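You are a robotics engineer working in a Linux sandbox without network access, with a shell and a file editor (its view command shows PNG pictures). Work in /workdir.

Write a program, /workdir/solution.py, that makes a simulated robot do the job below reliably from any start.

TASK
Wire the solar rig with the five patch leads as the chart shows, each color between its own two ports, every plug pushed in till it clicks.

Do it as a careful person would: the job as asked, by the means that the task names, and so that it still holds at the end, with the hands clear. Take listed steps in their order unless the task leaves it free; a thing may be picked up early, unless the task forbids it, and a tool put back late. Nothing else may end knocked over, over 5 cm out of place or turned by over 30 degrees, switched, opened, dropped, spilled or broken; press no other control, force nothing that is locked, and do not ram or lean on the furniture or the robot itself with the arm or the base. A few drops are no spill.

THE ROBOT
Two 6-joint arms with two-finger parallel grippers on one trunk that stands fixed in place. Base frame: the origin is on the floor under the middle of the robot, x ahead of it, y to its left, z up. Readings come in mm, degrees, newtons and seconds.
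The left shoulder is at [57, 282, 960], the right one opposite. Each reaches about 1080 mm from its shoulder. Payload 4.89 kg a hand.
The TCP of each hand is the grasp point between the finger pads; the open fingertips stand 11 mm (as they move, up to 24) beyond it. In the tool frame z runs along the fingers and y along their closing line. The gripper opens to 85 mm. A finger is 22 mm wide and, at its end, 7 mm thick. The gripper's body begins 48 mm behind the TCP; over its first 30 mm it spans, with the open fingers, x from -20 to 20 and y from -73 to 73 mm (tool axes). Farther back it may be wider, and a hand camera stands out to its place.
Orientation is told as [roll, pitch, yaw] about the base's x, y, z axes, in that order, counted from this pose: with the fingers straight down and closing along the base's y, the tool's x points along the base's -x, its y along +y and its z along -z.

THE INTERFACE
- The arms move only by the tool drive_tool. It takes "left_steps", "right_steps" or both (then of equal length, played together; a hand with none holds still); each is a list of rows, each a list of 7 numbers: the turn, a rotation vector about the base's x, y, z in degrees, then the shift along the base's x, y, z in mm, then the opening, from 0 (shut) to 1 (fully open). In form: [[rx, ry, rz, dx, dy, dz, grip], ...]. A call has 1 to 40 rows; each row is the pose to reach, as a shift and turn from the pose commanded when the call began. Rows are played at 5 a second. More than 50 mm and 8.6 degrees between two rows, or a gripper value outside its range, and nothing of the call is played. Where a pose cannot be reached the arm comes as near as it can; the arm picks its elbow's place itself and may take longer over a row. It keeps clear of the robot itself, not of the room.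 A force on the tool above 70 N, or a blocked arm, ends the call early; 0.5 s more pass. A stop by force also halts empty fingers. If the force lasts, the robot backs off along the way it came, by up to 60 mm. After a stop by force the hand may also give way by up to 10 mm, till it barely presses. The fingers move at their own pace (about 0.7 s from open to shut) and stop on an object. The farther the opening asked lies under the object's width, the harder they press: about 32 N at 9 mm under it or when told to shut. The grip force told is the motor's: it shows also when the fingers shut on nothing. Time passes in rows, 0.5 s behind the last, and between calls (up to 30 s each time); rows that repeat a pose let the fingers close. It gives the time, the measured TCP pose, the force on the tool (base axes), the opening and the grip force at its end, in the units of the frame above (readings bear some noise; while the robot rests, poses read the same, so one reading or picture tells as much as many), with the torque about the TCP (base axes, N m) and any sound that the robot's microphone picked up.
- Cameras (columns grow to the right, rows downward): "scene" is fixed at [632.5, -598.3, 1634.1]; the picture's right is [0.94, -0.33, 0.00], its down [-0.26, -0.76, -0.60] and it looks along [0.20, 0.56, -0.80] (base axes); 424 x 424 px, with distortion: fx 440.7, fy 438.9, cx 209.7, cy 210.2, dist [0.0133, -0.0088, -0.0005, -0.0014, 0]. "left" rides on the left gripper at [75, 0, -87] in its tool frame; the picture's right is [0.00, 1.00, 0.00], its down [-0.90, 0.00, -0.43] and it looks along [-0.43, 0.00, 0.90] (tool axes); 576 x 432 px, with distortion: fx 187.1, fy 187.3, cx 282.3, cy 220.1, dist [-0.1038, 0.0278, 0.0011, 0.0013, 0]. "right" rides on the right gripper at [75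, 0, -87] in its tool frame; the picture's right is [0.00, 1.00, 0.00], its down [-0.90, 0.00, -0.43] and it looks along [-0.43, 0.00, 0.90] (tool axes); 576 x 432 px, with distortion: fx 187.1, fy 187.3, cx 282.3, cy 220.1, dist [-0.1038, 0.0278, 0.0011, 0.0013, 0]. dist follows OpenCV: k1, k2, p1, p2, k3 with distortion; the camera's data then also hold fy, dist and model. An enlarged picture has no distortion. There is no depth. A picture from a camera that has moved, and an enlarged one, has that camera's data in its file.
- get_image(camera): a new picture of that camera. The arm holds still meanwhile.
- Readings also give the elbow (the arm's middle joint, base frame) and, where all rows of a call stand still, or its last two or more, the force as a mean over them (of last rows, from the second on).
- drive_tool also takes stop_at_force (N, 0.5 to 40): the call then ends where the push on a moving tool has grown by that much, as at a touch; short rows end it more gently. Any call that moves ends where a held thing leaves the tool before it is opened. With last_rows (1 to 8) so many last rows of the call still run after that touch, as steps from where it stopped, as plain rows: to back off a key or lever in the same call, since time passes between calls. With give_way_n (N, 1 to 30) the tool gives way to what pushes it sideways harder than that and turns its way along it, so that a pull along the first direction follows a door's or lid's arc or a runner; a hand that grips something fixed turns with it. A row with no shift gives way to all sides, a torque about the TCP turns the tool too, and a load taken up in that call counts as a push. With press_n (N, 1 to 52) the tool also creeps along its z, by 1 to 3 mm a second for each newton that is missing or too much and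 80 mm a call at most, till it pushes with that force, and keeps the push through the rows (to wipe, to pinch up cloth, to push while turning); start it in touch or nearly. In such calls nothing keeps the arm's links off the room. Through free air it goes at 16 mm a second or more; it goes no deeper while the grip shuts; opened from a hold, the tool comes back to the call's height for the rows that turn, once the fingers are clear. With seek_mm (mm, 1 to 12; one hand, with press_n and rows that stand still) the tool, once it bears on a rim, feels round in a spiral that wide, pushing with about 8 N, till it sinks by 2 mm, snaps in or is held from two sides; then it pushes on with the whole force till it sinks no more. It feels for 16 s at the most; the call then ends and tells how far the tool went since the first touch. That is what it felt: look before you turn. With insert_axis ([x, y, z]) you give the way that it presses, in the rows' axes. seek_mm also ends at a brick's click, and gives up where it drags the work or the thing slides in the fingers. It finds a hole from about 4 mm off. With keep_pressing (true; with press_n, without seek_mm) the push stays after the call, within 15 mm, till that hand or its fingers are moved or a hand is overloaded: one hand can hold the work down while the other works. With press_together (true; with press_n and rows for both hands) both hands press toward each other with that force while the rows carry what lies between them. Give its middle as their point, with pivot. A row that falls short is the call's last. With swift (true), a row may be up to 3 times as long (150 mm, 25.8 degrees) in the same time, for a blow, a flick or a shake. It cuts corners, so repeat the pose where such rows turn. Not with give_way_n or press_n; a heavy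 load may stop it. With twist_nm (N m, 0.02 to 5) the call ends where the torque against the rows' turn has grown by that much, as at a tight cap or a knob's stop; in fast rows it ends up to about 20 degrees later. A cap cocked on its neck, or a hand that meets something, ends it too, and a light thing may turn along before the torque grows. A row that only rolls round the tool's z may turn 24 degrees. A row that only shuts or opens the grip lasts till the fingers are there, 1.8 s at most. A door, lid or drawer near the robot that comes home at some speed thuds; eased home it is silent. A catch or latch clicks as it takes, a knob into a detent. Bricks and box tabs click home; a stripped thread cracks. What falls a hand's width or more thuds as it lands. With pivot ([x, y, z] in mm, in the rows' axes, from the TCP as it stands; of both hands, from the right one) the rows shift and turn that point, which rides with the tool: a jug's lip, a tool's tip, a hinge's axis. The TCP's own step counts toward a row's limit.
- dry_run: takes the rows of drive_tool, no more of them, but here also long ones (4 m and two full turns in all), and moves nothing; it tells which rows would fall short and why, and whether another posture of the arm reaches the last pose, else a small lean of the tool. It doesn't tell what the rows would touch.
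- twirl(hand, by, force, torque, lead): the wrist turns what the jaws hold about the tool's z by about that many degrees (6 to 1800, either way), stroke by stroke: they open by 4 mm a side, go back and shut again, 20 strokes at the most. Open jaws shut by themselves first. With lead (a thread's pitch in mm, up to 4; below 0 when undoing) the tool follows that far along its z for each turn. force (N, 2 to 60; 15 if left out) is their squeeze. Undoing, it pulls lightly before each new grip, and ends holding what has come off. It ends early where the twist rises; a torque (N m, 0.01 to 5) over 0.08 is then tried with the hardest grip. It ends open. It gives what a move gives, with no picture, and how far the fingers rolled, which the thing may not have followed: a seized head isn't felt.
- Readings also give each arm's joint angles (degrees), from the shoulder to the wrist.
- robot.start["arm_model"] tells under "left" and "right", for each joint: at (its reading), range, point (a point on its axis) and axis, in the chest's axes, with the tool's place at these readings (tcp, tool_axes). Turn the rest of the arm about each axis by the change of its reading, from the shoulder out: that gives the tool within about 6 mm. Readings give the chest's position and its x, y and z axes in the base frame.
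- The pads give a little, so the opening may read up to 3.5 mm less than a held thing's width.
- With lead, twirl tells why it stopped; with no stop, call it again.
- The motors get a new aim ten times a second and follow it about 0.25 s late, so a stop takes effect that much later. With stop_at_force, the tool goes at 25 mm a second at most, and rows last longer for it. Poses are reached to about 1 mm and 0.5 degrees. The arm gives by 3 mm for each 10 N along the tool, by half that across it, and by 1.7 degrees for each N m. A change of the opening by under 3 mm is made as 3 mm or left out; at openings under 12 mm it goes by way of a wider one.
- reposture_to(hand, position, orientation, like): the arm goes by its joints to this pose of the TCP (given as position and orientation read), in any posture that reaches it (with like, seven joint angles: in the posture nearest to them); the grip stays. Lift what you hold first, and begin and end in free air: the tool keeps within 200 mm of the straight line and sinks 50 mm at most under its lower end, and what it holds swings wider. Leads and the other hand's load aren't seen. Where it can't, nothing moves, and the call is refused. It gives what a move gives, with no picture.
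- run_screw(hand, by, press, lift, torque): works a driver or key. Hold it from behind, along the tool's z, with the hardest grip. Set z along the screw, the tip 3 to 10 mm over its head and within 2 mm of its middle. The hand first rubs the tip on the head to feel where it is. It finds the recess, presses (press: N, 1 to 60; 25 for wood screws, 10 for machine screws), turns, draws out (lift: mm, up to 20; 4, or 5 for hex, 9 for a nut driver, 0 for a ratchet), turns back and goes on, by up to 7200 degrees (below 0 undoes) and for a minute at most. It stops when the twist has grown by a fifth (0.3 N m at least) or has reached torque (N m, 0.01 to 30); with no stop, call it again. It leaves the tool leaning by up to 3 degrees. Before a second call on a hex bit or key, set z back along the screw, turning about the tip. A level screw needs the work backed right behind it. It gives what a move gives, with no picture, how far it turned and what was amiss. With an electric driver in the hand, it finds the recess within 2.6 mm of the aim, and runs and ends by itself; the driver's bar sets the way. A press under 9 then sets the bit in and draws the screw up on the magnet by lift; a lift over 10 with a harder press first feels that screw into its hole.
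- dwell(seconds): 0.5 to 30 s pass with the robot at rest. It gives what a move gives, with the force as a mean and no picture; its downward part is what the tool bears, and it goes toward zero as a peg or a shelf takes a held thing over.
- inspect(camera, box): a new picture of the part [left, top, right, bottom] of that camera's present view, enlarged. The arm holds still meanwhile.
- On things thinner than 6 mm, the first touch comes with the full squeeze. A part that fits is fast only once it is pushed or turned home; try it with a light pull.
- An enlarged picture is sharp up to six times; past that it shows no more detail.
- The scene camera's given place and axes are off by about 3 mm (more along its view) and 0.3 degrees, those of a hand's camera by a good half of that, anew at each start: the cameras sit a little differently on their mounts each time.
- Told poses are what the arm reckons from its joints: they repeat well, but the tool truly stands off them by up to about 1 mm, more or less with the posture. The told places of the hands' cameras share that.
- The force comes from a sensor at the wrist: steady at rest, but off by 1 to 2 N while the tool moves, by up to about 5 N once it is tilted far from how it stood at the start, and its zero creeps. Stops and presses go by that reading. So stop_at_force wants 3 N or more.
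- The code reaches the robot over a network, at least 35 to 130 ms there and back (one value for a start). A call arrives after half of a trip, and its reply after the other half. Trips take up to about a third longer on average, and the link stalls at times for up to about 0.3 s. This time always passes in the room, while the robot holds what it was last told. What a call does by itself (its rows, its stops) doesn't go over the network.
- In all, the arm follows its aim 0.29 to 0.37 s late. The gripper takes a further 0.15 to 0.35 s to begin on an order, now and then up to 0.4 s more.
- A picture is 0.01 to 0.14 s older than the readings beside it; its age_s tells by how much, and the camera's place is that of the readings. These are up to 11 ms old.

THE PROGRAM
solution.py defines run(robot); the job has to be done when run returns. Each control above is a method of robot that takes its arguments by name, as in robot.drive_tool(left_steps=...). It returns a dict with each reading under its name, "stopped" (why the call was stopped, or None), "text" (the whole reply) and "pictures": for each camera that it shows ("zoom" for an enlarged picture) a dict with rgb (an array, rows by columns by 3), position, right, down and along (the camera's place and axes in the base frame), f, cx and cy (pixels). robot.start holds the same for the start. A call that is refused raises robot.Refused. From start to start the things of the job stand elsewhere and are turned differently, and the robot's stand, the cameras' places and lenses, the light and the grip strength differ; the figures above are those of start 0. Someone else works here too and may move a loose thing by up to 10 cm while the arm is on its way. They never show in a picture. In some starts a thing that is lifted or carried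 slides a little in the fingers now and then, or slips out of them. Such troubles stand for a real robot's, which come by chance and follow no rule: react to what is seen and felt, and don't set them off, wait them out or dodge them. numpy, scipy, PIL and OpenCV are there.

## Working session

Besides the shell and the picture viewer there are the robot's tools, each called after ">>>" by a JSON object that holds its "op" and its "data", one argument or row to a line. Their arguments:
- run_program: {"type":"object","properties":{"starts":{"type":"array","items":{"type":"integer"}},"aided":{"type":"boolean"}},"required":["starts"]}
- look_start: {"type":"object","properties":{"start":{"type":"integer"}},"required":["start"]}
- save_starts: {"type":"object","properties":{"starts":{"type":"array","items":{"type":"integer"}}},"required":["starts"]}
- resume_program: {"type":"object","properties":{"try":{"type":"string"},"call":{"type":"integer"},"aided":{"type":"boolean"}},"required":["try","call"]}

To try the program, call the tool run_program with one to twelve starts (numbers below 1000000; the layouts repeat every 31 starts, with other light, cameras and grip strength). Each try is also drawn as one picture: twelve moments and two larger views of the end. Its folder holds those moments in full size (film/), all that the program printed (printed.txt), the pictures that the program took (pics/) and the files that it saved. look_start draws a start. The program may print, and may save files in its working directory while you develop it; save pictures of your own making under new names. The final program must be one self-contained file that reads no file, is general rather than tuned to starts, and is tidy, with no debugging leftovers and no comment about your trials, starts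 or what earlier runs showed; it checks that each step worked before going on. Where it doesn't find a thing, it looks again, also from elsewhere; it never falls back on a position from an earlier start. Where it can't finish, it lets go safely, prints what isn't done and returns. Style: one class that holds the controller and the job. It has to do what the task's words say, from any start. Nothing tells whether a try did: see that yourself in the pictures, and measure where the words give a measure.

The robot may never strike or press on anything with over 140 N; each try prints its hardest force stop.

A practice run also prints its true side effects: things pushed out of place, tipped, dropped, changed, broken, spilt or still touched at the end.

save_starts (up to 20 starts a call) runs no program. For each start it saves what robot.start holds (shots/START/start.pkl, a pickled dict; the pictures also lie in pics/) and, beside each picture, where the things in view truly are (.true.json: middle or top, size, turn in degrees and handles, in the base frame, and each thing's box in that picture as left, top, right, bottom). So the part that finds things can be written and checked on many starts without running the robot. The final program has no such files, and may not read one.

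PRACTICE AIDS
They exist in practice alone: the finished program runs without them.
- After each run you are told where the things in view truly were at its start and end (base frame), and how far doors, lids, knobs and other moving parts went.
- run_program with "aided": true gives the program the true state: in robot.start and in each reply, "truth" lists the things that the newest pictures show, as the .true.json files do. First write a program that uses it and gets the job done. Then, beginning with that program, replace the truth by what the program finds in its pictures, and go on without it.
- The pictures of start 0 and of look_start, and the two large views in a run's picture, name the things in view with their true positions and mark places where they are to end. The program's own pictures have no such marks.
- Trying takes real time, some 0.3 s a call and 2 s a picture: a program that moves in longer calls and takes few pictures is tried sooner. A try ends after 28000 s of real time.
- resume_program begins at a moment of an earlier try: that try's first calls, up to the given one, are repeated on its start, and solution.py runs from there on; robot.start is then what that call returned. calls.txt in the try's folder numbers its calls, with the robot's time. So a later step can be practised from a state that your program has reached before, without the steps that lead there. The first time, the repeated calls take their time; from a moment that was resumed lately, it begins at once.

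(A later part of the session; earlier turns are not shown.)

>>> {"op": "run_program", "data": {
  "starts": [324582,354873,385163,415452,445742,476030,506320,536608,566896,597164,627462,657753]
}}

```text
start 324582: the program ran to its end; ended at 502 s after 341 calls; force stops 0; side effects: none; picture: runs/038_start324582/film.png
truly, at the start (base frame, mm): yellow patch lead middle [595.0, 350.0, 743.0]; yellow patch plug middle [681.0, 437.0, 746.0], turned -73.0 degrees; yellow patch plug middle [715.0, 328.0, 746.0], turned -73.0 degrees; red patch lead middle [653.0, 194.0, 743.0]; red patch plug middle [739.0, 281.0, 746.0], turned -72.0 degrees; red patch plug middle [773.0, 172.0, 746.0], turned -72.0 degrees; purple patch lead middle [672.0, 25.0, 743.0]; purple patch plug middle [742.0, 125.0, 746.0], turned -63.0 degrees; purple patch plug middle [795.0, 24.0, 746.0], turned -63.0 degrees; blue patch lead middle [716.0, -122.0, 743.0]; blue patch plug middle [811.0, -43.0, 746.0], turned -78.0 degrees; blue patch plug middle [836.0, -154.0, 746.0], turned -77.0 degrees; green patch lead middle [674.0, -215.0, 744.0]; green patch plug middle [757.0, -124.0, 746.0], turned -70.0 degrees; green patch plug middle [795.0, -232.0, 745.0], turned -70.0 degrees; brass panel nut middle [534.0, 555.0, 765.0], turned -78.0 degrees
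truly, at the end (base frame, mm): yellow patch lead middle [688.0, 301.0, 759.0]; yellow patch plug middle [765.0, 418.0, 776.0], turned -78.0 degrees; yellow patch plug middle [805.0, 223.0, 776.0], turned -79.0 degrees; red patch lead middle [699.0, 222.0, 757.0]; red patch plug middle [786.0, 316.0, 776.0], turned -78.0 degrees; red patch plug middle [815.0, 174.0, 776.0], turned -78.0 degrees; purple patch lead middle [731.0, 55.0, 759.0]; purple patch plug middle [825.0, 125.0, 776.0], turned -78.0 degrees; purple patch plug middle [846.0, 27.0, 776.0], turned -79.0 degrees; blue patch lead middle [767.0, -112.0, 758.0]; blue patch plug middle [857.0, -22.0, 776.0], turned -79.0 degrees; blue patch plug middle [886.0, -164.0, 776.0], turned -78.0 degrees; green patch lead middle [788.0, -190.0, 760.0]; green patch plug middle [865.0, -71.0, 776.0], turned -78.0 degrees; green patch plug middle [906.0, -267.0, 776.0], turned -79.0 degrees; brass panel nut middle [534.0, 555.0, 765.0], turned -78.0 degrees
All ten plugs are in.

start 354873: the program ran to its end; ended at 652 s after 439 calls; force stops 0; side effects: none; picture: runs/038_start354873/film.png
truly, at the start (base frame, mm): yellow patch lead middle [641.0, 168.0, 743.0]; yellow patch plug middle [690.0, 278.0, 746.0], turned -53.0 degrees; yellow patch plug middle [768.0, 184.0, 746.0], turned -61.0 degrees; red patch lead middle [595.0, 139.0, 744.0]; red patch plug middle [719.0, 203.0, 746.0], turned -84.0 degrees; red patch plug middle [683.0, 57.0, 746.0], turned -97.0 degrees; purple patch lead middle [659.0, -15.0, 743.0]; purple patch plug middle [757.0, 59.0, 746.0], turned -79.0 degrees; purple patch plug middle [775.0, -54.0, 746.0], turned -81.0 degrees; blue patch lead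 middle [705.0, -179.0, 744.0]; blue patch plug middle [811.0, -105.0, 746.0], turned -78.0 degrees; blue patch plug middle [816.0, -221.0, 746.0], turned -80.0 degrees; green patch lead middle [743.0, -279.0, 743.0]; green patch plug middle [865.0, -272.0, 745.0], turned -114.0 degrees; green patch plug middle [818.0, -375.0, 745.0], turned -115.0 degrees; brass panel nut middle [534.0, 484.0, 765.0], turned -78.0 degrees
truly, at the end (base frame, mm): yellow patch lead middle [689.0, 229.0, 758.0]; yellow patch plug middle [765.0, 348.0, 776.0], turned -78.0 degrees; yellow patch plug middle [805.0, 152.0, 776.0], turned -79.0 degrees; red patch lead middle [698.0, 154.0, 758.0]; red patch plug middle [786.0, 245.0, 776.0], turned -78.0 degrees; red patch plug middle [816.0, 103.0, 776.0], turned -78.0 degrees; purple patch lead middle [731.0, -17.0, 759.0]; purple patch plug middle [825.0, 54.0, 776.0], turned -79.0 degrees; purple patch plug middle [846.0, -44.0, 776.0], turned -78.0 degrees; blue patch lead middle [773.0, -181.0, 762.0]; blue patch plug middle [857.0, -93.0, 776.0], turned -78.0 degrees; blue patch plug middle [886.0, -234.0, 776.0], turned -81.0 degrees; green patch lead middle [788.0, -256.0, 759.0]; green patch plug middle [865.0, -142.0, 776.0], turned -78.0 degrees; green patch plug middle [906.0, -338.0, 776.0], turned -79.0 degrees; brass panel nut middle [522.0, 543.0, 765.0], turned -78.0 degrees
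Setback: there is no room for the fingers at the green plug
Setback: there is no room for the fingers at the green plug
Setback: the plug did not go into ROUTER USB
All ten plugs are in.

start 385163: the program ran to its end; ended at 494 s after 344 calls; force stops 0; side effects: none; picture: runs/038_start385163/film.png
truly, at the start (base frame, mm): yellow patch lead middle [655.0, 345.0, 743.0]; yellow patch plug middle [756.0, 414.0, 746.0], turned -83.0 degrees; yellow patch plug middle [769.0, 301.0, 746.0], turned -83.0 degrees; red patch lead middle [679.0, 200.0, 743.0]; red patch plug middle [796.0, 236.0, 746.0], turned -101.0 degrees; red patch plug middle [775.0, 124.0, 746.0], turned -101.0 degrees; purple patch lead middle [718.0, 9.0, 743.0]; purple patch plug middle [812.0, 87.0, 746.0], turned -78.0 degrees; purple patch plug middle [835.0, -25.0, 746.0], turned -78.0 degrees; blue patch lead middle [663.0, -42.0, 744.0]; blue patch plug middle [765.0, 29.0, 746.0], turned -83.0 degrees; blue patch plug middle [779.0, -85.0, 746.0], turned -83.0 degrees; green patch lead middle [726.0, -274.0, 743.0]; green patch plug middle [842.0, -235.0, 745.0], turned -99.0 degrees; green patch plug middle [824.0, -347.0, 745.0], turned -99.0 degrees; sleeve pack middle [911.0, -482.0, 750.0], turned -81.0 degrees
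truly, at the end (base frame, mm): yellow patch lead middle [723.0, 266.0, 760.0]; yellow patch plug middle [801.0, 383.0, 776.0], turned -78.0 degrees; yellow patch plug middle [841.0, 187.0, 776.0], turned -79.0 degrees; red patch lead middle [734.0, 187.0, 757.0]; red patch plug middle [822.0, 280.0, 776.0], turned -79.0 degrees; red patch plug middle [851.0, 138.0, 776.0], turned -79.0 degrees; purple patch lead middle [767.0, 17.0, 758.0]; purple patch plug middle [861.0, 89.0, 776.0], turned -78.0 degrees; purple patch plug middle [881.0, -9.0, 776.0], turned -78.0 degrees; blue patch lead middle [803.0, -150.0, 758.0]; blue patch plug middle [893.0, -57.0, 776.0], turned -78.0 degrees; blue patch plug middle [922.0, -199.0, 776.0], turned -79.0 degrees; green patch lead middle [824.0, -224.0, 758.0]; green patch plug middle [901.0, -106.0, 776.0], turned -78.0 degrees; green patch plug middle [941.0, -303.0, 776.0], turned -78.0 degrees; brass panel nut middle [558.0, 578.0, 765.0], turned -78.0 degrees
All ten plugs are in.

start 415452: the program ran to its end; ended at 506 s after 341 calls; force stops 0; side effects: none; picture: runs/038_start415452/film.png
truly, at the start (base frame, mm): yellow patch lead middle [632.0, 201.0, 744.0]; yellow patch plug middle [719.0, 284.0, 746.0], turned -73.0 degrees; yellow patch plug middle [753.0, 175.0, 746.0], turned -77.0 degrees; red patch lead middle [686.0, 166.0, 743.0]; red patch plug middle [780.0, 243.0, 746.0], turned -78.0 degrees; red patch plug middle [803.0, 132.0, 746.0], turned -79.0 degrees; purple patch lead middle [677.0, -12.0, 743.0]; purple patch plug middle [752.0, 85.0, 746.0], turned -65.0 degrees; purple patch plug middle [799.0, -19.0, 746.0], turned -65.0 degrees; blue patch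 lead middle [679.0, -88.0, 744.0]; blue patch plug middle [750.0, 13.0, 746.0], turned -63.0 degrees; blue patch plug middle [803.0, -88.0, 746.0], turned -63.0 degrees; green patch lead middle [752.0, -350.0, 743.0]; green patch plug middle [805.0, -240.0, 745.0], turned -54.0 degrees; green patch plug middle [872.0, -331.0, 745.0], turned -54.0 degrees; brass panel nut middle [570.0, 520.0, 765.0], turned -78.0 degrees
truly, at the end (base frame, mm): yellow patch lead middle [723.0, 266.0, 760.0]; yellow patch plug middle [801.0, 383.0, 776.0], turned -78.0 degrees; yellow patch plug middle [841.0, 187.0, 776.0], turned -78.0 degrees; red patch lead middle [734.0, 187.0, 758.0]; red patch plug middle [822.0, 280.0, 776.0], turned -78.0 degrees; red patch plug middle [851.0, 138.0, 776.0], turned -78.0 degrees; purple patch lead middle [767.0, 20.0, 758.0]; purple patch plug middle [861.0, 89.0, 776.0], turned -79.0 degrees; purple patch plug middle [881.0, -9.0, 776.0], turned -78.0 degrees; blue patch lead middle [803.0, -150.0, 758.0]; blue patch plug middle [893.0, -57.0, 776.0], turned -79.0 degrees; blue patch plug middle [922.0, -199.0, 776.0], turned -79.0 degrees; green patch lead middle [824.0, -224.0, 758.0]; green patch plug middle [901.0, -106.0, 776.0], turned -78.0 degrees; green patch plug middle [941.0, -302.0, 776.0], turned -79.0 degrees; brass panel nut middle [558.0, 578.0, 765.0], turned -78.0 degrees
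All ten plugs are in.

start 445742: the program ran to its end; ended at 512 s after 343 calls; force stops 0; side effects: none; picture: runs/038_start445742/film.png
truly, at the start (base frame, mm): yellow patch lead middle [581.0, 368.0, 743.0]; yellow patch plug middle [647.0, 471.0, 746.0], turned -60.0 degrees; yellow patch plug middle [704.0, 372.0, 746.0], turned -60.0 degrees; red patch lead middle [580.0, 125.0, 744.0]; red patch plug middle [664.0, 214.0, 746.0], turned -72.0 degrees; red patch plug middle [700.0, 106.0, 746.0], turned -72.0 degrees; purple patch lead middle [626.0, 104.0, 743.0]; purple patch plug middle [734.0, 162.0, 746.0], turned -89.0 degrees; purple patch plug middle [735.0, 48.0, 746.0], turned -89.0 degrees; blue patch lead middle [618.0, -142.0, 743.0]; blue patch plug middle [675.0, -32.0, 746.0], turned -55.0 degrees; blue patch plug middle [741.0, -125.0, 746.0], turned -55.0 degrees; green patch lead middle [719.0, -278.0, 743.0]; green patch plug middle [807.0, -193.0, 745.0], turned -74.0 degrees; green patch plug middle [839.0, -303.0, 745.0], turned -74.0 degrees; black jack insert middle [616.0, 586.0, 758.0], turned -78.0 degrees
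truly, at the end (base frame, mm): yellow patch lead middle [653.0, 336.0, 758.0]; yellow patch plug middle [730.0, 454.0, 776.0], turned -78.0 degrees; yellow patch plug middle [770.0, 258.0, 776.0], turned -78.0 degrees; red patch lead middle [663.0, 258.0, 758.0]; red patch plug middle [751.0, 351.0, 776.0], turned -78.0 degrees; red patch plug middle [780.0, 209.0, 776.0], turned -78.0 degrees; purple patch lead middle [696.0, 88.0, 758.0]; purple patch plug middle [790.0, 160.0, 776.0], turned -78.0 degrees; purple patch plug middle [810.0, 62.0, 776.0], turned -78.0 degrees; blue patch lead middle [732.0, -77.0, 758.0]; blue patch plug middle [822.0, 13.0, 776.0], turned -78.0 degrees; blue patch plug middle [851.0, -128.0, 776.0], turned -78.0 degrees; green patch lead middle [753.0, -154.0, 760.0]; green patch plug middle [830.0, -36.0, 776.0], turned -78.0 degrees; green patch plug middle [870.0, -232.0, 776.0], turned -79.0 degrees; brass panel nut middle [499.0, 590.0, 765.0], turned -78.0 degrees
All ten plugs are in.

start 476030: the program ran to its end; ended at 516 s after 343 calls; force stops 0; side effects: none; picture: runs/038_start476030/film.png
truly, at the start (base frame, mm): yellow patch lead middle [586.0, 229.0, 742.0]; yellow patch plug middle [684.0, 302.0, 746.0], turned -81.0 degrees; yellow patch plug middle [701.0, 189.0, 746.0], turned -81.0 degrees; red patch lead middle [715.0, 29.0, 745.0]; red patch plug middle [753.0, 147.0, 746.0], turned -50.0 degrees; red patch plug middle [826.0, 60.0, 746.0], turned -50.0 degrees; purple patch lead middle [718.0, 3.0, 743.0]; purple patch plug middle [805.0, 89.0, 746.0], turned -73.0 degrees; purple patch plug middle [838.0, -20.0, 746.0], turned -73.0 degrees; blue patch lead middle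 [676.0, -83.0, 744.0]; blue patch plug middle [759.0, 9.0, 746.0], turned -69.0 degrees; blue patch plug middle [798.0, -97.0, 746.0], turned -70.0 degrees; green patch lead middle [691.0, -350.0, 741.0]; green patch plug middle [762.0, -250.0, 745.0], turned -63.0 degrees; green patch plug middle [813.0, -352.0, 745.0], turned -63.0 degrees; brass panel nut middle [570.0, 520.0, 765.0], turned -78.0 degrees
truly, at the end (base frame, mm): yellow patch lead middle [724.0, 266.0, 759.0]; yellow patch plug middle [801.0, 383.0, 776.0], turned -78.0 degrees; yellow patch plug middle [841.0, 187.0, 776.0], turned -78.0 degrees; red patch lead middle [737.0, 183.0, 757.0]; red patch plug middle [822.0, 280.0, 776.0], turned -78.0 degrees; red patch plug middle [851.0, 138.0, 776.0], turned -78.0 degrees; purple patch lead middle [767.0, 17.0, 758.0]; purple patch plug middle [861.0, 89.0, 776.0], turned -78.0 degrees; purple patch plug middle [881.0, -9.0, 776.0], turned -78.0 degrees; blue patch lead middle [803.0, -150.0, 758.0]; blue patch plug middle [893.0, -57.0, 776.0], turned -78.0 degrees; blue patch plug middle [922.0, -199.0, 776.0], turned -79.0 degrees; green patch lead middle [824.0, -224.0, 758.0]; green patch plug middle [901.0, -107.0, 776.0], turned -78.0 degrees; green patch plug middle [941.0, -302.0, 776.0], turned -78.0 degrees; brass panel nut middle [558.0, 578.0, 765.0], turned -78.0 degrees
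All ten plugs are in.

start 506320: the program ran to its end; ended at 521 s after 342 calls; force stops 0; side effects: none; picture: runs/038_start506320/film.png
truly, at the start (base frame, mm): yellow patch lead middle [622.0, 324.0, 743.0]; yellow patch plug middle [723.0, 395.0, 746.0], turned -83.0 degrees; yellow patch plug middle [735.0, 282.0, 747.0], turned -80.0 degrees; red patch lead middle [663.0, 222.0, 744.0]; red patch plug middle [783.0, 244.0, 746.0], turned -107.0 degrees; red patch plug middle [750.0, 135.0, 746.0], turned -107.0 degrees; purple patch lead middle [714.0, -20.0, 743.0]; purple patch plug middle [785.0, 79.0, 746.0], turned -65.0 degrees; purple patch plug middle [837.0, -22.0, 746.0], turned -63.0 degrees; blue patch lead middle [694.0, -120.0, 744.0]; blue patch plug middle [809.0, -83.0, 747.0], turned -103.0 degrees; blue patch plug middle [796.0, -196.0, 746.0], turned -98.0 degrees; green patch lead middle [803.0, -397.0, 743.0]; green patch plug middle [852.0, -285.0, 745.0], turned -51.0 degrees; green patch plug middle [923.0, -374.0, 745.0], turned -51.0 degrees; black jack insert middle [687.0, 515.0, 758.0], turned -78.0 degrees
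truly, at the end (base frame, mm): yellow patch lead middle [724.0, 265.0, 758.0]; yellow patch plug middle [801.0, 383.0, 776.0], turned -78.0 degrees; yellow patch plug middle [841.0, 187.0, 776.0], turned -78.0 degrees; red patch lead middle [734.0, 188.0, 758.0]; red patch plug middle [822.0, 280.0, 776.0], turned -79.0 degrees; red patch plug middle [851.0, 138.0, 776.0], turned -79.0 degrees; purple patch lead middle [766.0, 20.0, 758.0]; purple patch plug middle [861.0, 89.0, 776.0], turned -78.0 degrees; purple patch plug middle [881.0, -9.0, 776.0], turned -79.0 degrees; blue patch lead middle [803.0, -150.0, 758.0]; blue patch plug middle [893.0, -57.0, 776.0], turned -78.0 degrees; blue patch plug middle [922.0, -199.0, 776.0], turned -78.0 degrees; green patch lead middle [823.0, -224.0, 760.0]; green patch plug middle [901.0, -107.0, 776.0], turned -78.0 degrees; green patch plug middle [941.0, -303.0, 776.0], turned -78.0 degrees; brass panel nut middle [558.0, 578.0, 765.0], turned -78.0 degrees
All ten plugs are in.

start 536608: the program ran to its end; ended at 512 s after 341 calls; force stops 0; side effects: none; picture: runs/038_start536608/film.png
truly, at the start (base frame, mm): yellow patch lead middle [649.0, 209.0, 744.0]; yellow patch plug middle [740.0, 290.0, 746.0], turned -76.0 degrees; yellow patch plug middle [768.0, 180.0, 746.0], turned -76.0 degrees; red patch lead middle [674.0, 134.0, 743.0]; red patch plug middle [751.0, 229.0, 746.0], turned -67.0 degrees; red patch plug middle [796.0, 125.0, 746.0], turned -67.0 degrees; purple patch lead middle [718.0, 9.0, 743.0]; purple patch plug middle [812.0, 87.0, 746.0], turned -78.0 degrees; purple patch plug middle [835.0, -25.0, 746.0], turned -78.0 degrees; blue patch lead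 middle [750.0, -148.0, 743.0]; blue patch plug middle [846.0, -70.0, 746.0], turned -78.0 degrees; blue patch plug middle [869.0, -181.0, 746.0], turned -78.0 degrees; green patch lead middle [760.0, -336.0, 743.0]; green patch plug middle [861.0, -268.0, 745.0], turned -84.0 degrees; green patch plug middle [873.0, -381.0, 745.0], turned -84.0 degrees; black jack insert middle [687.0, 515.0, 758.0], turned -78.0 degrees
truly, at the end (base frame, mm): yellow patch lead middle [723.0, 266.0, 760.0]; yellow patch plug middle [801.0, 383.0, 776.0], turned -78.0 degrees; yellow patch plug middle [841.0, 187.0, 776.0], turned -79.0 degrees; red patch lead middle [734.0, 187.0, 757.0]; red patch plug middle [822.0, 280.0, 776.0], turned -79.0 degrees; red patch plug middle [851.0, 138.0, 776.0], turned -78.0 degrees; purple patch lead middle [766.0, 20.0, 758.0]; purple patch plug middle [861.0, 89.0, 776.0], turned -78.0 degrees; purple patch plug middle [881.0, -9.0, 776.0], turned -78.0 degrees; blue patch lead middle [803.0, -148.0, 758.0]; blue patch plug middle [893.0, -57.0, 776.0], turned -78.0 degrees; blue patch plug middle [922.0, -199.0, 776.0], turned -78.0 degrees; green patch lead middle [824.0, -225.0, 760.0]; green patch plug middle [901.0, -107.0, 776.0], turned -78.0 degrees; green patch plug middle [941.0, -303.0, 776.0], turned -79.0 degrees; brass panel nut middle [558.0, 578.0, 765.0], turned -78.0 degrees
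All ten plugs are in.

start 566896: the program ran to its end; ended at 503 s after 349 calls; force stops 0; side effects: none; picture: runs/038_start566896/film.png
truly, at the start (base frame, mm): yellow patch lead middle [588.0, 327.0, 743.0]; yellow patch plug middle [709.0, 345.0, 746.0], turned -109.0 degrees; yellow patch plug middle [671.0, 237.0, 746.0], turned -109.0 degrees; red patch lead middle [652.0, 133.0, 743.0]; red patch plug middle [737.0, 221.0, 746.0], turned -72.0 degrees; red patch plug middle [773.0, 113.0, 746.0], turned -72.0 degrees; purple patch lead middle [653.0, -51.0, 743.0]; purple patch plug middle [740.0, 35.0, 746.0], turned -73.0 degrees; purple patch plug middle [773.0, -74.0, 746.0], turned -73.0 degrees; blue patch lead middle [678.0, -258.0, 745.0]; blue patch plug middle [714.0, -137.0, 746.0], turned -43.0 degrees; blue patch plug middle [792.0, -220.0, 747.0], turned -42.0 degrees; green patch lead middle [723.0, -330.0, 743.0]; green patch plug middle [837.0, -286.0, 745.0], turned -97.0 degrees; green patch plug middle [823.0, -399.0, 745.0], turned -97.0 degrees
truly, at the end (base frame, mm): yellow patch lead middle [688.0, 231.0, 760.0]; yellow patch plug middle [765.0, 348.0, 776.0], turned -78.0 degrees; yellow patch plug middle [805.0, 152.0, 776.0], turned -79.0 degrees; red patch lead middle [699.0, 152.0, 757.0]; red patch plug middle [786.0, 245.0, 776.0], turned -78.0 degrees; red patch plug middle [815.0, 103.0, 776.0], turned -78.0 degrees; purple patch lead middle [731.0, -16.0, 758.0]; purple patch plug middle [825.0, 54.0, 776.0], turned -78.0 degrees; purple patch plug middle [846.0, -44.0, 776.0], turned -78.0 degrees; blue patch lead middle [767.0, -183.0, 758.0]; blue patch plug middle [857.0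, -92.0, 776.0], turned -78.0 degrees; blue patch plug middle [887.0, -235.0, 776.0], turned -78.0 degrees; green patch lead middle [788.0, -260.0, 760.0]; green patch plug middle [865.0, -142.0, 776.0], turned -78.0 degrees; green patch plug middle [906.0, -338.0, 776.0], turned -79.0 degrees; brass panel nut middle [522.0, 543.0, 765.0], turned -78.0 degrees
All ten plugs are in.

start 597164: the program ran to its end; ended at 630 s after 424 calls; force stops 0; side effects: none; picture: runs/038_start597164/film.png
truly, at the start (base frame, mm): yellow patch lead middle [595.0, 151.0, 743.0]; yellow patch plug middle [656.0, 257.0, 746.0], turned -57.0 degrees; yellow patch plug middle [717.0, 161.0, 746.0], turned -57.0 degrees; red patch lead middle [629.0, 4.0, 744.0]; red patch plug middle [719.0, 84.0, 746.0], turned -75.0 degrees; red patch plug middle [748.0, -26.0, 746.0], turned -78.0 degrees; purple patch lead middle [678.0, -91.0, 744.0]; purple patch plug middle [724.0, 23.0, 746.0], turned -51.0 degrees; purple patch plug middle [792.0, -62.0, 746.0], turned -46.0 degrees; blue patch lead middle [714.0, -184.0, 744.0]; blue patch plug middle [809.0, -105.0, 747.0], turned -78.0 degrees; blue patch plug middle [834.0, -217.0, 746.0], turned -78.0 degrees; green patch lead middle [684.0, -271.0, 744.0]; green patch plug middle [761.0, -175.0, 745.0], turned -66.0 degrees; green patch plug middle [804.0, -281.0, 745.0], turned -66.0 degrees; black jack insert middle [652.0, 480.0, 758.0], turned -78.0 degrees
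truly, at the end (base frame, mm): yellow patch lead middle [689.0, 230.0, 758.0]; yellow patch plug middle [765.0, 348.0, 776.0], turned -78.0 degrees; yellow patch plug middle [805.0, 152.0, 776.0], turned -78.0 degrees; red patch lead middle [698.0, 152.0, 758.0]; red patch plug middle [786.0, 245.0, 776.0], turned -78.0 degrees; red patch plug middle [815.0, 103.0, 776.0], turned -79.0 degrees; purple patch lead middle [746.0, -43.0, 760.0]; purple patch plug middle [826.0, 54.0, 776.0], turned -78.0 degrees; purple patch plug middle [845.0, -44.0, 776.0], turned -78.0 degrees; blue patch lead middle [767.0, -177.0, 757.0]; blue patch plug middle [857.0, -93.0, 776.0], turned -79.0 degrees; blue patch plug middle [886.0, -235.0, 776.0], turned -79.0 degrees; green patch lead middle [788.0, -259.0, 760.0]; green patch plug middle [865.0, -142.0, 776.0], turned -78.0 degrees; green patch plug middle [906.0, -338.0, 776.0], turned -79.0 degrees; brass panel nut middle [522.0, 543.0, 765.0], turned -78.0 degrees
Setback: there is no room for the fingers at the blue plug
Setback: there is no room for the fingers at the blue plug
Setback: the blue plug is not where it was seen
Setback: the blue plug is not where it was seen
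All ten plugs are in.

start 627462: the program ran to its end; ended at 500 s after 342 calls; force stops 0; side effects: none; picture: runs/038_start627462/film.png
truly, at the start (base frame, mm): yellow patch lead middle [617.0, 389.0, 743.0]; yellow patch plug middle [736.0, 417.0, 746.0], turned -104.0 degrees; yellow patch plug middle [708.0, 307.0, 746.0], turned -104.0 degrees; red patch lead middle [640.0, 148.0, 743.0]; red patch plug middle [722.0, 239.0, 746.0], turned -70.0 degrees; red patch plug middle [761.0, 132.0, 746.0], turned -70.0 degrees; purple patch lead middle [674.0, 40.0, 748.0]; purple patch plug middle [704.0, 158.0, 746.0], turned -44.0 degrees; purple patch plug middle [785.0, 78.0, 746.0], turned -44.0 degrees; blue patch lead middle [631.0, 9.0, 743.0]; blue patch plug middle [754.0, 23.0, 746.0], turned -111.0 degrees; blue patch plug middle [714.0, -84.0, 746.0], turned -111.0 degrees; green patch lead middle [632.0, -161.0, 741.0]; green patch plug middle [754.0, -149.0, 745.0], turned -112.0 degrees; green patch plug middle [711.0, -254.0, 745.0], turned -112.0 degrees; black jack insert middle [652.0, 621.0, 758.0], turned -78.0 degrees
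truly, at the end (base frame, mm): yellow patch lead middle [689.0, 372.0, 758.0]; yellow patch plug middle [765.0, 489.0, 776.0], turned -78.0 degrees; yellow patch plug middle [805.0, 293.0, 776.0], turned -78.0 degrees; red patch lead middle [701.0, 285.0, 758.0]; red patch plug middle [786.0, 386.0, 776.0], turned -78.0 degrees; red patch plug middle [815.0, 244.0, 776.0], turned -78.0 degrees; purple patch lead middle [735.0, 152.0, 767.0]; purple patch plug middle [825.0, 196.0, 776.0], turned -79.0 degrees; purple patch plug middle [846.0, 98.0, 776.0], turned -79.0 degrees; blue patch lead middle [767.0, -43.0, 757.0]; blue patch plug middle [857.0, 49.0, 776.0], turned -79.0 degrees; blue patch plug middle [886.0, -93.0, 775.0], turned -78.0 degrees; green patch lead middle [796.0, -123.0, 763.0]; green patch plug middle [865.0, 0.0, 776.0], turned -79.0 degrees; green patch plug middle [906.0, -197.0, 776.0], turned -78.0 degrees; brass panel nut middle [534.0, 626.0, 765.0], turned -78.0 degrees
All ten plugs are in.

start 657753: the program ran to its end; ended at 496 s after 348 calls; force stops 0; side effects: none; picture: runs/038_start657753/film.png
truly, at the start (base frame, mm): yellow patch lead middle [593.0, 337.0, 743.0]; yellow patch plug middle [640.0, 450.0, 746.0], turned -50.0 degrees; yellow patch plug middle [713.0, 362.0, 746.0], turned -51.0 degrees; red patch lead middle [614.0, 237.0, 744.0]; red patch plug middle [708.0, 315.0, 747.0], turned -79.0 degrees; red patch plug middle [733.0, 202.0, 746.0], turned -78.0 degrees; purple patch lead middle [646.0, 84.0, 745.0]; purple patch plug middle [742.0, 157.0, 747.0], turned -80.0 degrees; purple patch plug middle [764.0, 46.0, 746.0], turned -80.0 degrees; blue patch lead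 middle [648.0, 88.0, 744.0]; blue patch plug middle [774.0, 99.0, 746.0], turned -111.0 degrees; blue patch plug middle [724.0, -9.0, 747.0], turned -113.0 degrees; green patch lead middle [688.0, -278.0, 743.0]; green patch plug middle [770.0, -188.0, 745.0], turned -70.0 degrees; green patch plug middle [809.0, -295.0, 745.0], turned -70.0 degrees; black jack insert middle [616.0, 586.0, 758.0], turned -78.0 degrees
truly, at the end (base frame, mm): yellow patch lead middle [653.0, 337.0, 759.0]; yellow patch plug middle [730.0, 454.0, 776.0], turned -78.0 degrees; yellow patch plug middle [770.0, 258.0, 776.0], turned -79.0 degrees; red patch lead middle [664.0, 257.0, 757.0]; red patch plug middle [751.0, 351.0, 776.0], turned -78.0 degrees; red patch plug middle [780.0, 209.0, 776.0], turned -78.0 degrees; purple patch lead middle [695.0, 91.0, 759.0]; purple patch plug middle [790.0, 160.0, 776.0], turned -78.0 degrees; purple patch plug middle [810.0, 62.0, 776.0], turned -78.0 degrees; blue patch lead middle [732.0, -80.0, 758.0]; blue patch plug middle [822.0, 13.0, 776.0], turned -78.0 degrees; blue patch plug middle [851.0, -128.0, 776.0], turned -79.0 degrees; green patch lead middle [753.0, -153.0, 758.0]; green patch plug middle [830.0, -36.0, 776.0], turned -78.0 degrees; green patch plug middle [870.0, -232.0, 776.0], turned -79.0 degrees; brass panel nut middle [499.0, 590.0, 765.0], turned -78.0 degrees
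All ten plugs are in.
```

View /workdir/runs/038_start354873/film.png

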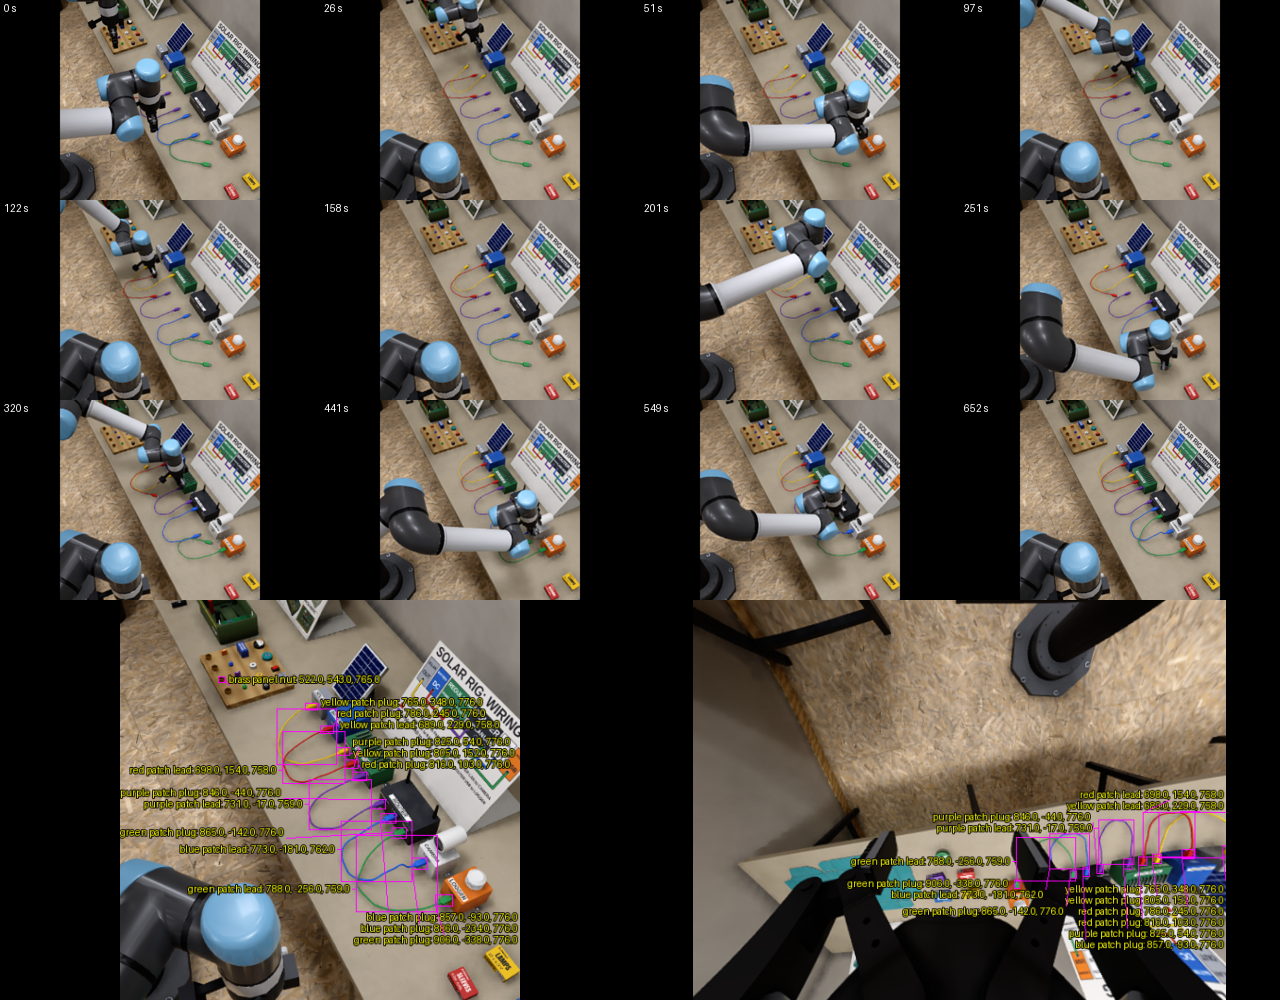

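```bash
cd /workdir && python3 - <<'EOF'
import cv2,glob,numpy as np
rows=[]
for r in ('354873','597164'):
    f=sorted(glob.glob(f'runs/038_start{r}/pics/*.png'))[-10:]
    ims=[cv2.resize(cv2.imread(x),(256,192),interpolation=cv2.INTER_AREA) for x in f]
    print(r,[x.split('/')[-1] for x in f])
    rows+= [np.hstack(ims[:5]),np.hstack(ims[5:])]
cv2.imwrite('v/endchecks.png',np.vstack(rows))
EOF
for d in runs/038_*; do echo $d $(grep -c -i "snap\|click" $d/calls.txt) $(grep -c -i "thud" $d/calls.txt); done; head -3 runs/038_start354873/calls.txt | cut -c1-300
```

```text
354873 ['465_zoom.png', '467_zoom.png', '469_zoom.png', '471_zoom.png', '473_zoom.png', '476_zoom.png', '479_zoom.png', '481_zoom.png', '483_zoom.png', '485_zoom.png']
597164 ['450_zoom.png', '452_zoom.png', '454_zoom.png', '456_zoom.png', '458_zoom.png', '462_zoom.png', '464_zoom.png', '466_zoom.png', '468_zoom.png', '470_zoom.png']
runs/038_start324582 0 0
runs/038_start354873 0 0
runs/038_start385163 0 0
runs/038_start415452 0 0
runs/038_start445742 0 0
runs/038_start476030 0 0
runs/038_start506320 0 0
runs/038_start536608 0 0
runs/038_start566896 0 0
runs/038_start597164 0 0
runs/038_start627462 0 0
runs/038_start657753 0 0
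1 2.3 s drive_tool
2 4.8 s drive_tool
3 9.0 s drive_tool
```

View /workdir/v/endchecks.png

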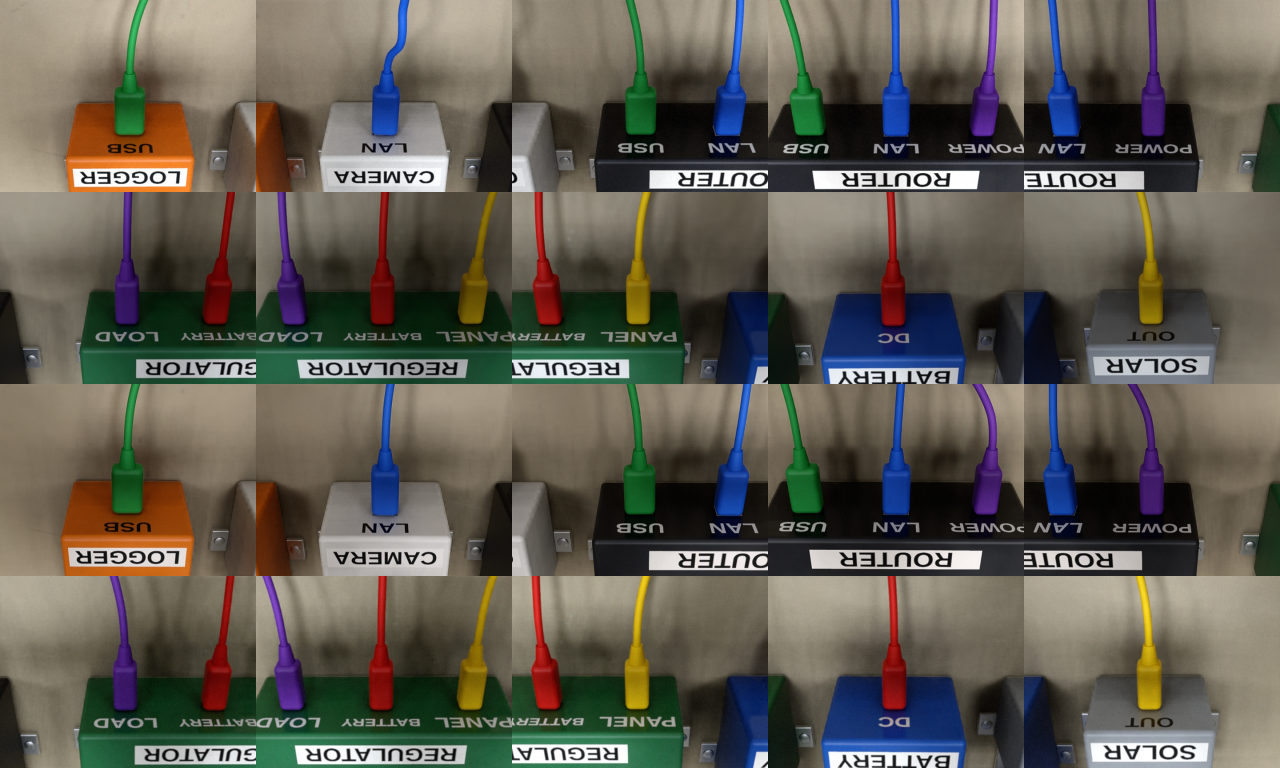

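```bash
cd /workdir && awk '$2>440 && $2<615' runs/038_start354873/calls.txt | awk '{printf "%s:%s:%s ", $1,$2,substr($4,1,3)}'; echo; ls runs/038_start354873/pics/*.png | tail -48 | xargs -n1 basename | tr '\n' ' '; python3 - <<'EOF'
import cv2,glob,numpy as np
f=sorted(glob.glob('runs/038_start354873/pics/*.png'))[-40:-10]
ims=[]
for x in f:
    i=cv2.resize(cv2.imread(x),(256,192),interpolation=cv2.INTER_AREA); cv2.putText(i,x.split('/')[-1][:3],(4,16),0,0.6,(255,255,255),2); ims.append(i)
cv2.imwrite('v/usb16.png',np.vstack([np.hstack(ims[k:k+5]) for k in range(0,30,5)]))
EOF
```

```text
293:440.4:dri 294:441.4:dri 295:442.9:dri 296:444.4:dri 297:447.9:dri 298:449.8:dri 299:449.9:ins 300:450.1:ins 301:451.2:dry 302:451.3:dry 303:454.3:dri 304:454.4:ins 305:459.3:dri 306:462.6:dri 307:464.4:dri 308:465.9:dri 309:469.4:dri 310:471.1:dri 311:471.2:ins 312:473.1:dri 313:473.2:ins 314:473.3:ins 315:474.4:dry 316:474.5:dry 317:477.0:dri 318:477.1:ins 319:481.2:dri 320:484.5:dri 321:486.3:dri 322:487.8:dri 323:491.3:dri 324:493.0:dri 325:493.1:ins 326:495.0:dri 327:495.1:ins 328:495.2:ins 329:496.3:dry 330:498.2:dri 331:498.3:ins 332:500.7:dri 333:501.8:dri 334:505.0:dri 335:505.9:dri 336:507.4:dri 337:508.3:dri 338:511.6:dri 339:513.4:dri 340:514.9:dri 341:520.5:dri 342:522.6:dri 343:522.8:ins 344:522.9:ins 345:525.6:dri 346:525.7:ins 347:525.8:ins 348:527.0:dry 349:527.1:dry 350:528.9:dri 351:529.0:ins 352:530.4:dri 353:531.5:dri 354:534.5:dri 355:535.5:dri 356:535.6:ins 357:537.2:dri 358:537.3:ins 359:540.4:dri 360:545.5:dri 361:547.3:dri 362:547.4:ins 363:548.6:dri 364:549.6:dri 365:550.5:dri 366:551.4:dri 367:554.9:dri 368:555.8:dri 369:557.2:dri 370:557.3:ins 371:558.5:dri 372:559.4:dri 373:560.3:dri 374:563.9:dri 375:564.8:dri 376:565.9:dri 377:566.0:ins 378:567.2:dri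 379:568.1:dri 380:571.6:dri 381:572.5:dri 382:573.6:dri 383:576.2:dri 384:578.3:dri 385:580.0:dri 386:581.5:dri 387:586.1:dri 388:587.6:dri 389:587.8:ins 390:589.6:dri 391:589.7:ins 392:589.8:ins 393:591.1:dry 394:591.2:dry 395:593.0:dri 396:593.2:ins 397:594.5:dri 398:595.6:dri 399:598.9:dri 400:599.8:dri 401:599.9:ins 402:601.5:dri 403:601.6:ins 404:604.6:dri 405:606.9:dri 406:608.6:dri 407:608.7:ins 408:609.9:dri 409:610.8:dri 410:611.7:dri 411:612.7:dri 
286_zoom.png 292_zoom.png 294_zoom.png 298_zoom.png 311_zoom.png 312_zoom.png 318_zoom.png 323_zoom.png 325_zoom.png 329_zoom.png 339_zoom.png 340_zoom.png 344_zoom.png 352_zoom.png 354_zoom.png 355_zoom.png 359_zoom.png 367_zoom.png 369_zoom.png 370_zoom.png 373_zoom.png 386_zoom.png 387_zoom.png 389_zoom.png 390_zoom.png 394_zoom.png 399_zoom.png 401_zoom.png 405_zoom.png 414_zoom.png 421_zoom.png 434_zoom.png 436_zoom.png 437_zoom.png 441_zoom.png 446_zoom.png 448_zoom.png 452_zoom.png 465_zoom.png 467_zoom.png 469_zoom.png 471_zoom.png 473_zoom.png 476_zoom.png 479_zoom.png 481_zoom.png 483_zoom.png 485_zoom.png 
```

View /workdir/v/usb16.png

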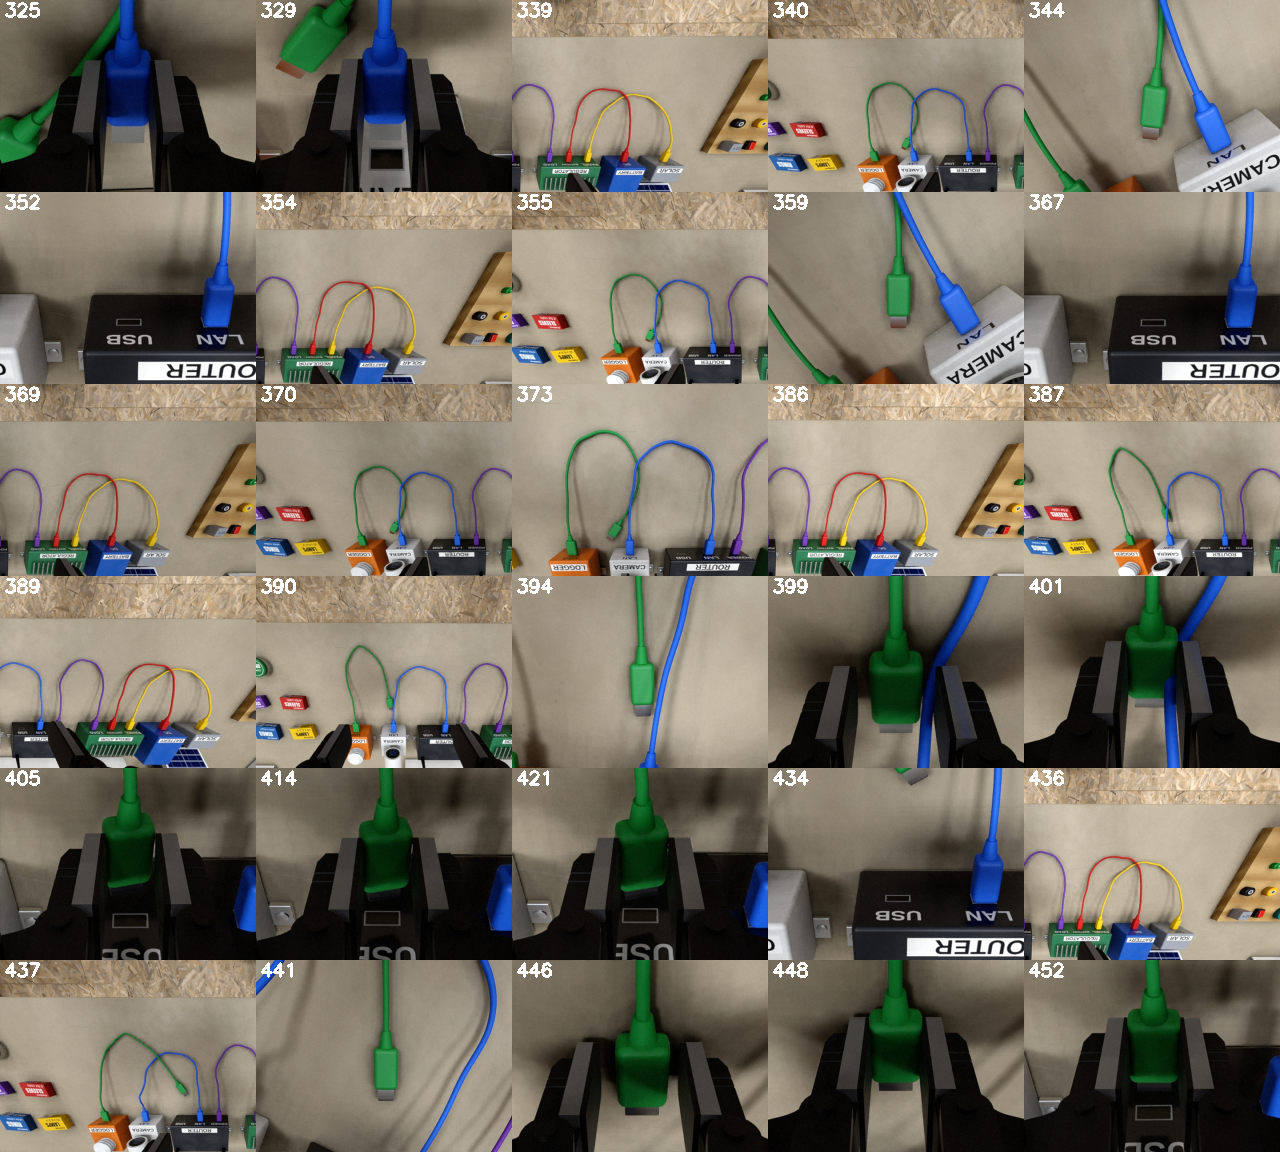

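```bash
cd /workdir && cmp solution.py final_v8.py && python3 -c "
print([31*(27000+417*i)+l for i,l in enumerate((0,1,3,5,6,7,8,10,13,14,17,18))])
print([31*(3100+733*i)+l for i,l in enumerate((20,27,11,16,23,15,11,16,23,20))])"
```

```text
[837000, 849928, 862857, 875786, 888714, 901642, 914570, 927499, 940429, 953357, 966287, 979215]
[96120, 118850, 141557, 164285, 187015, 209730, 232449, 255177, 277907, 300627]
```

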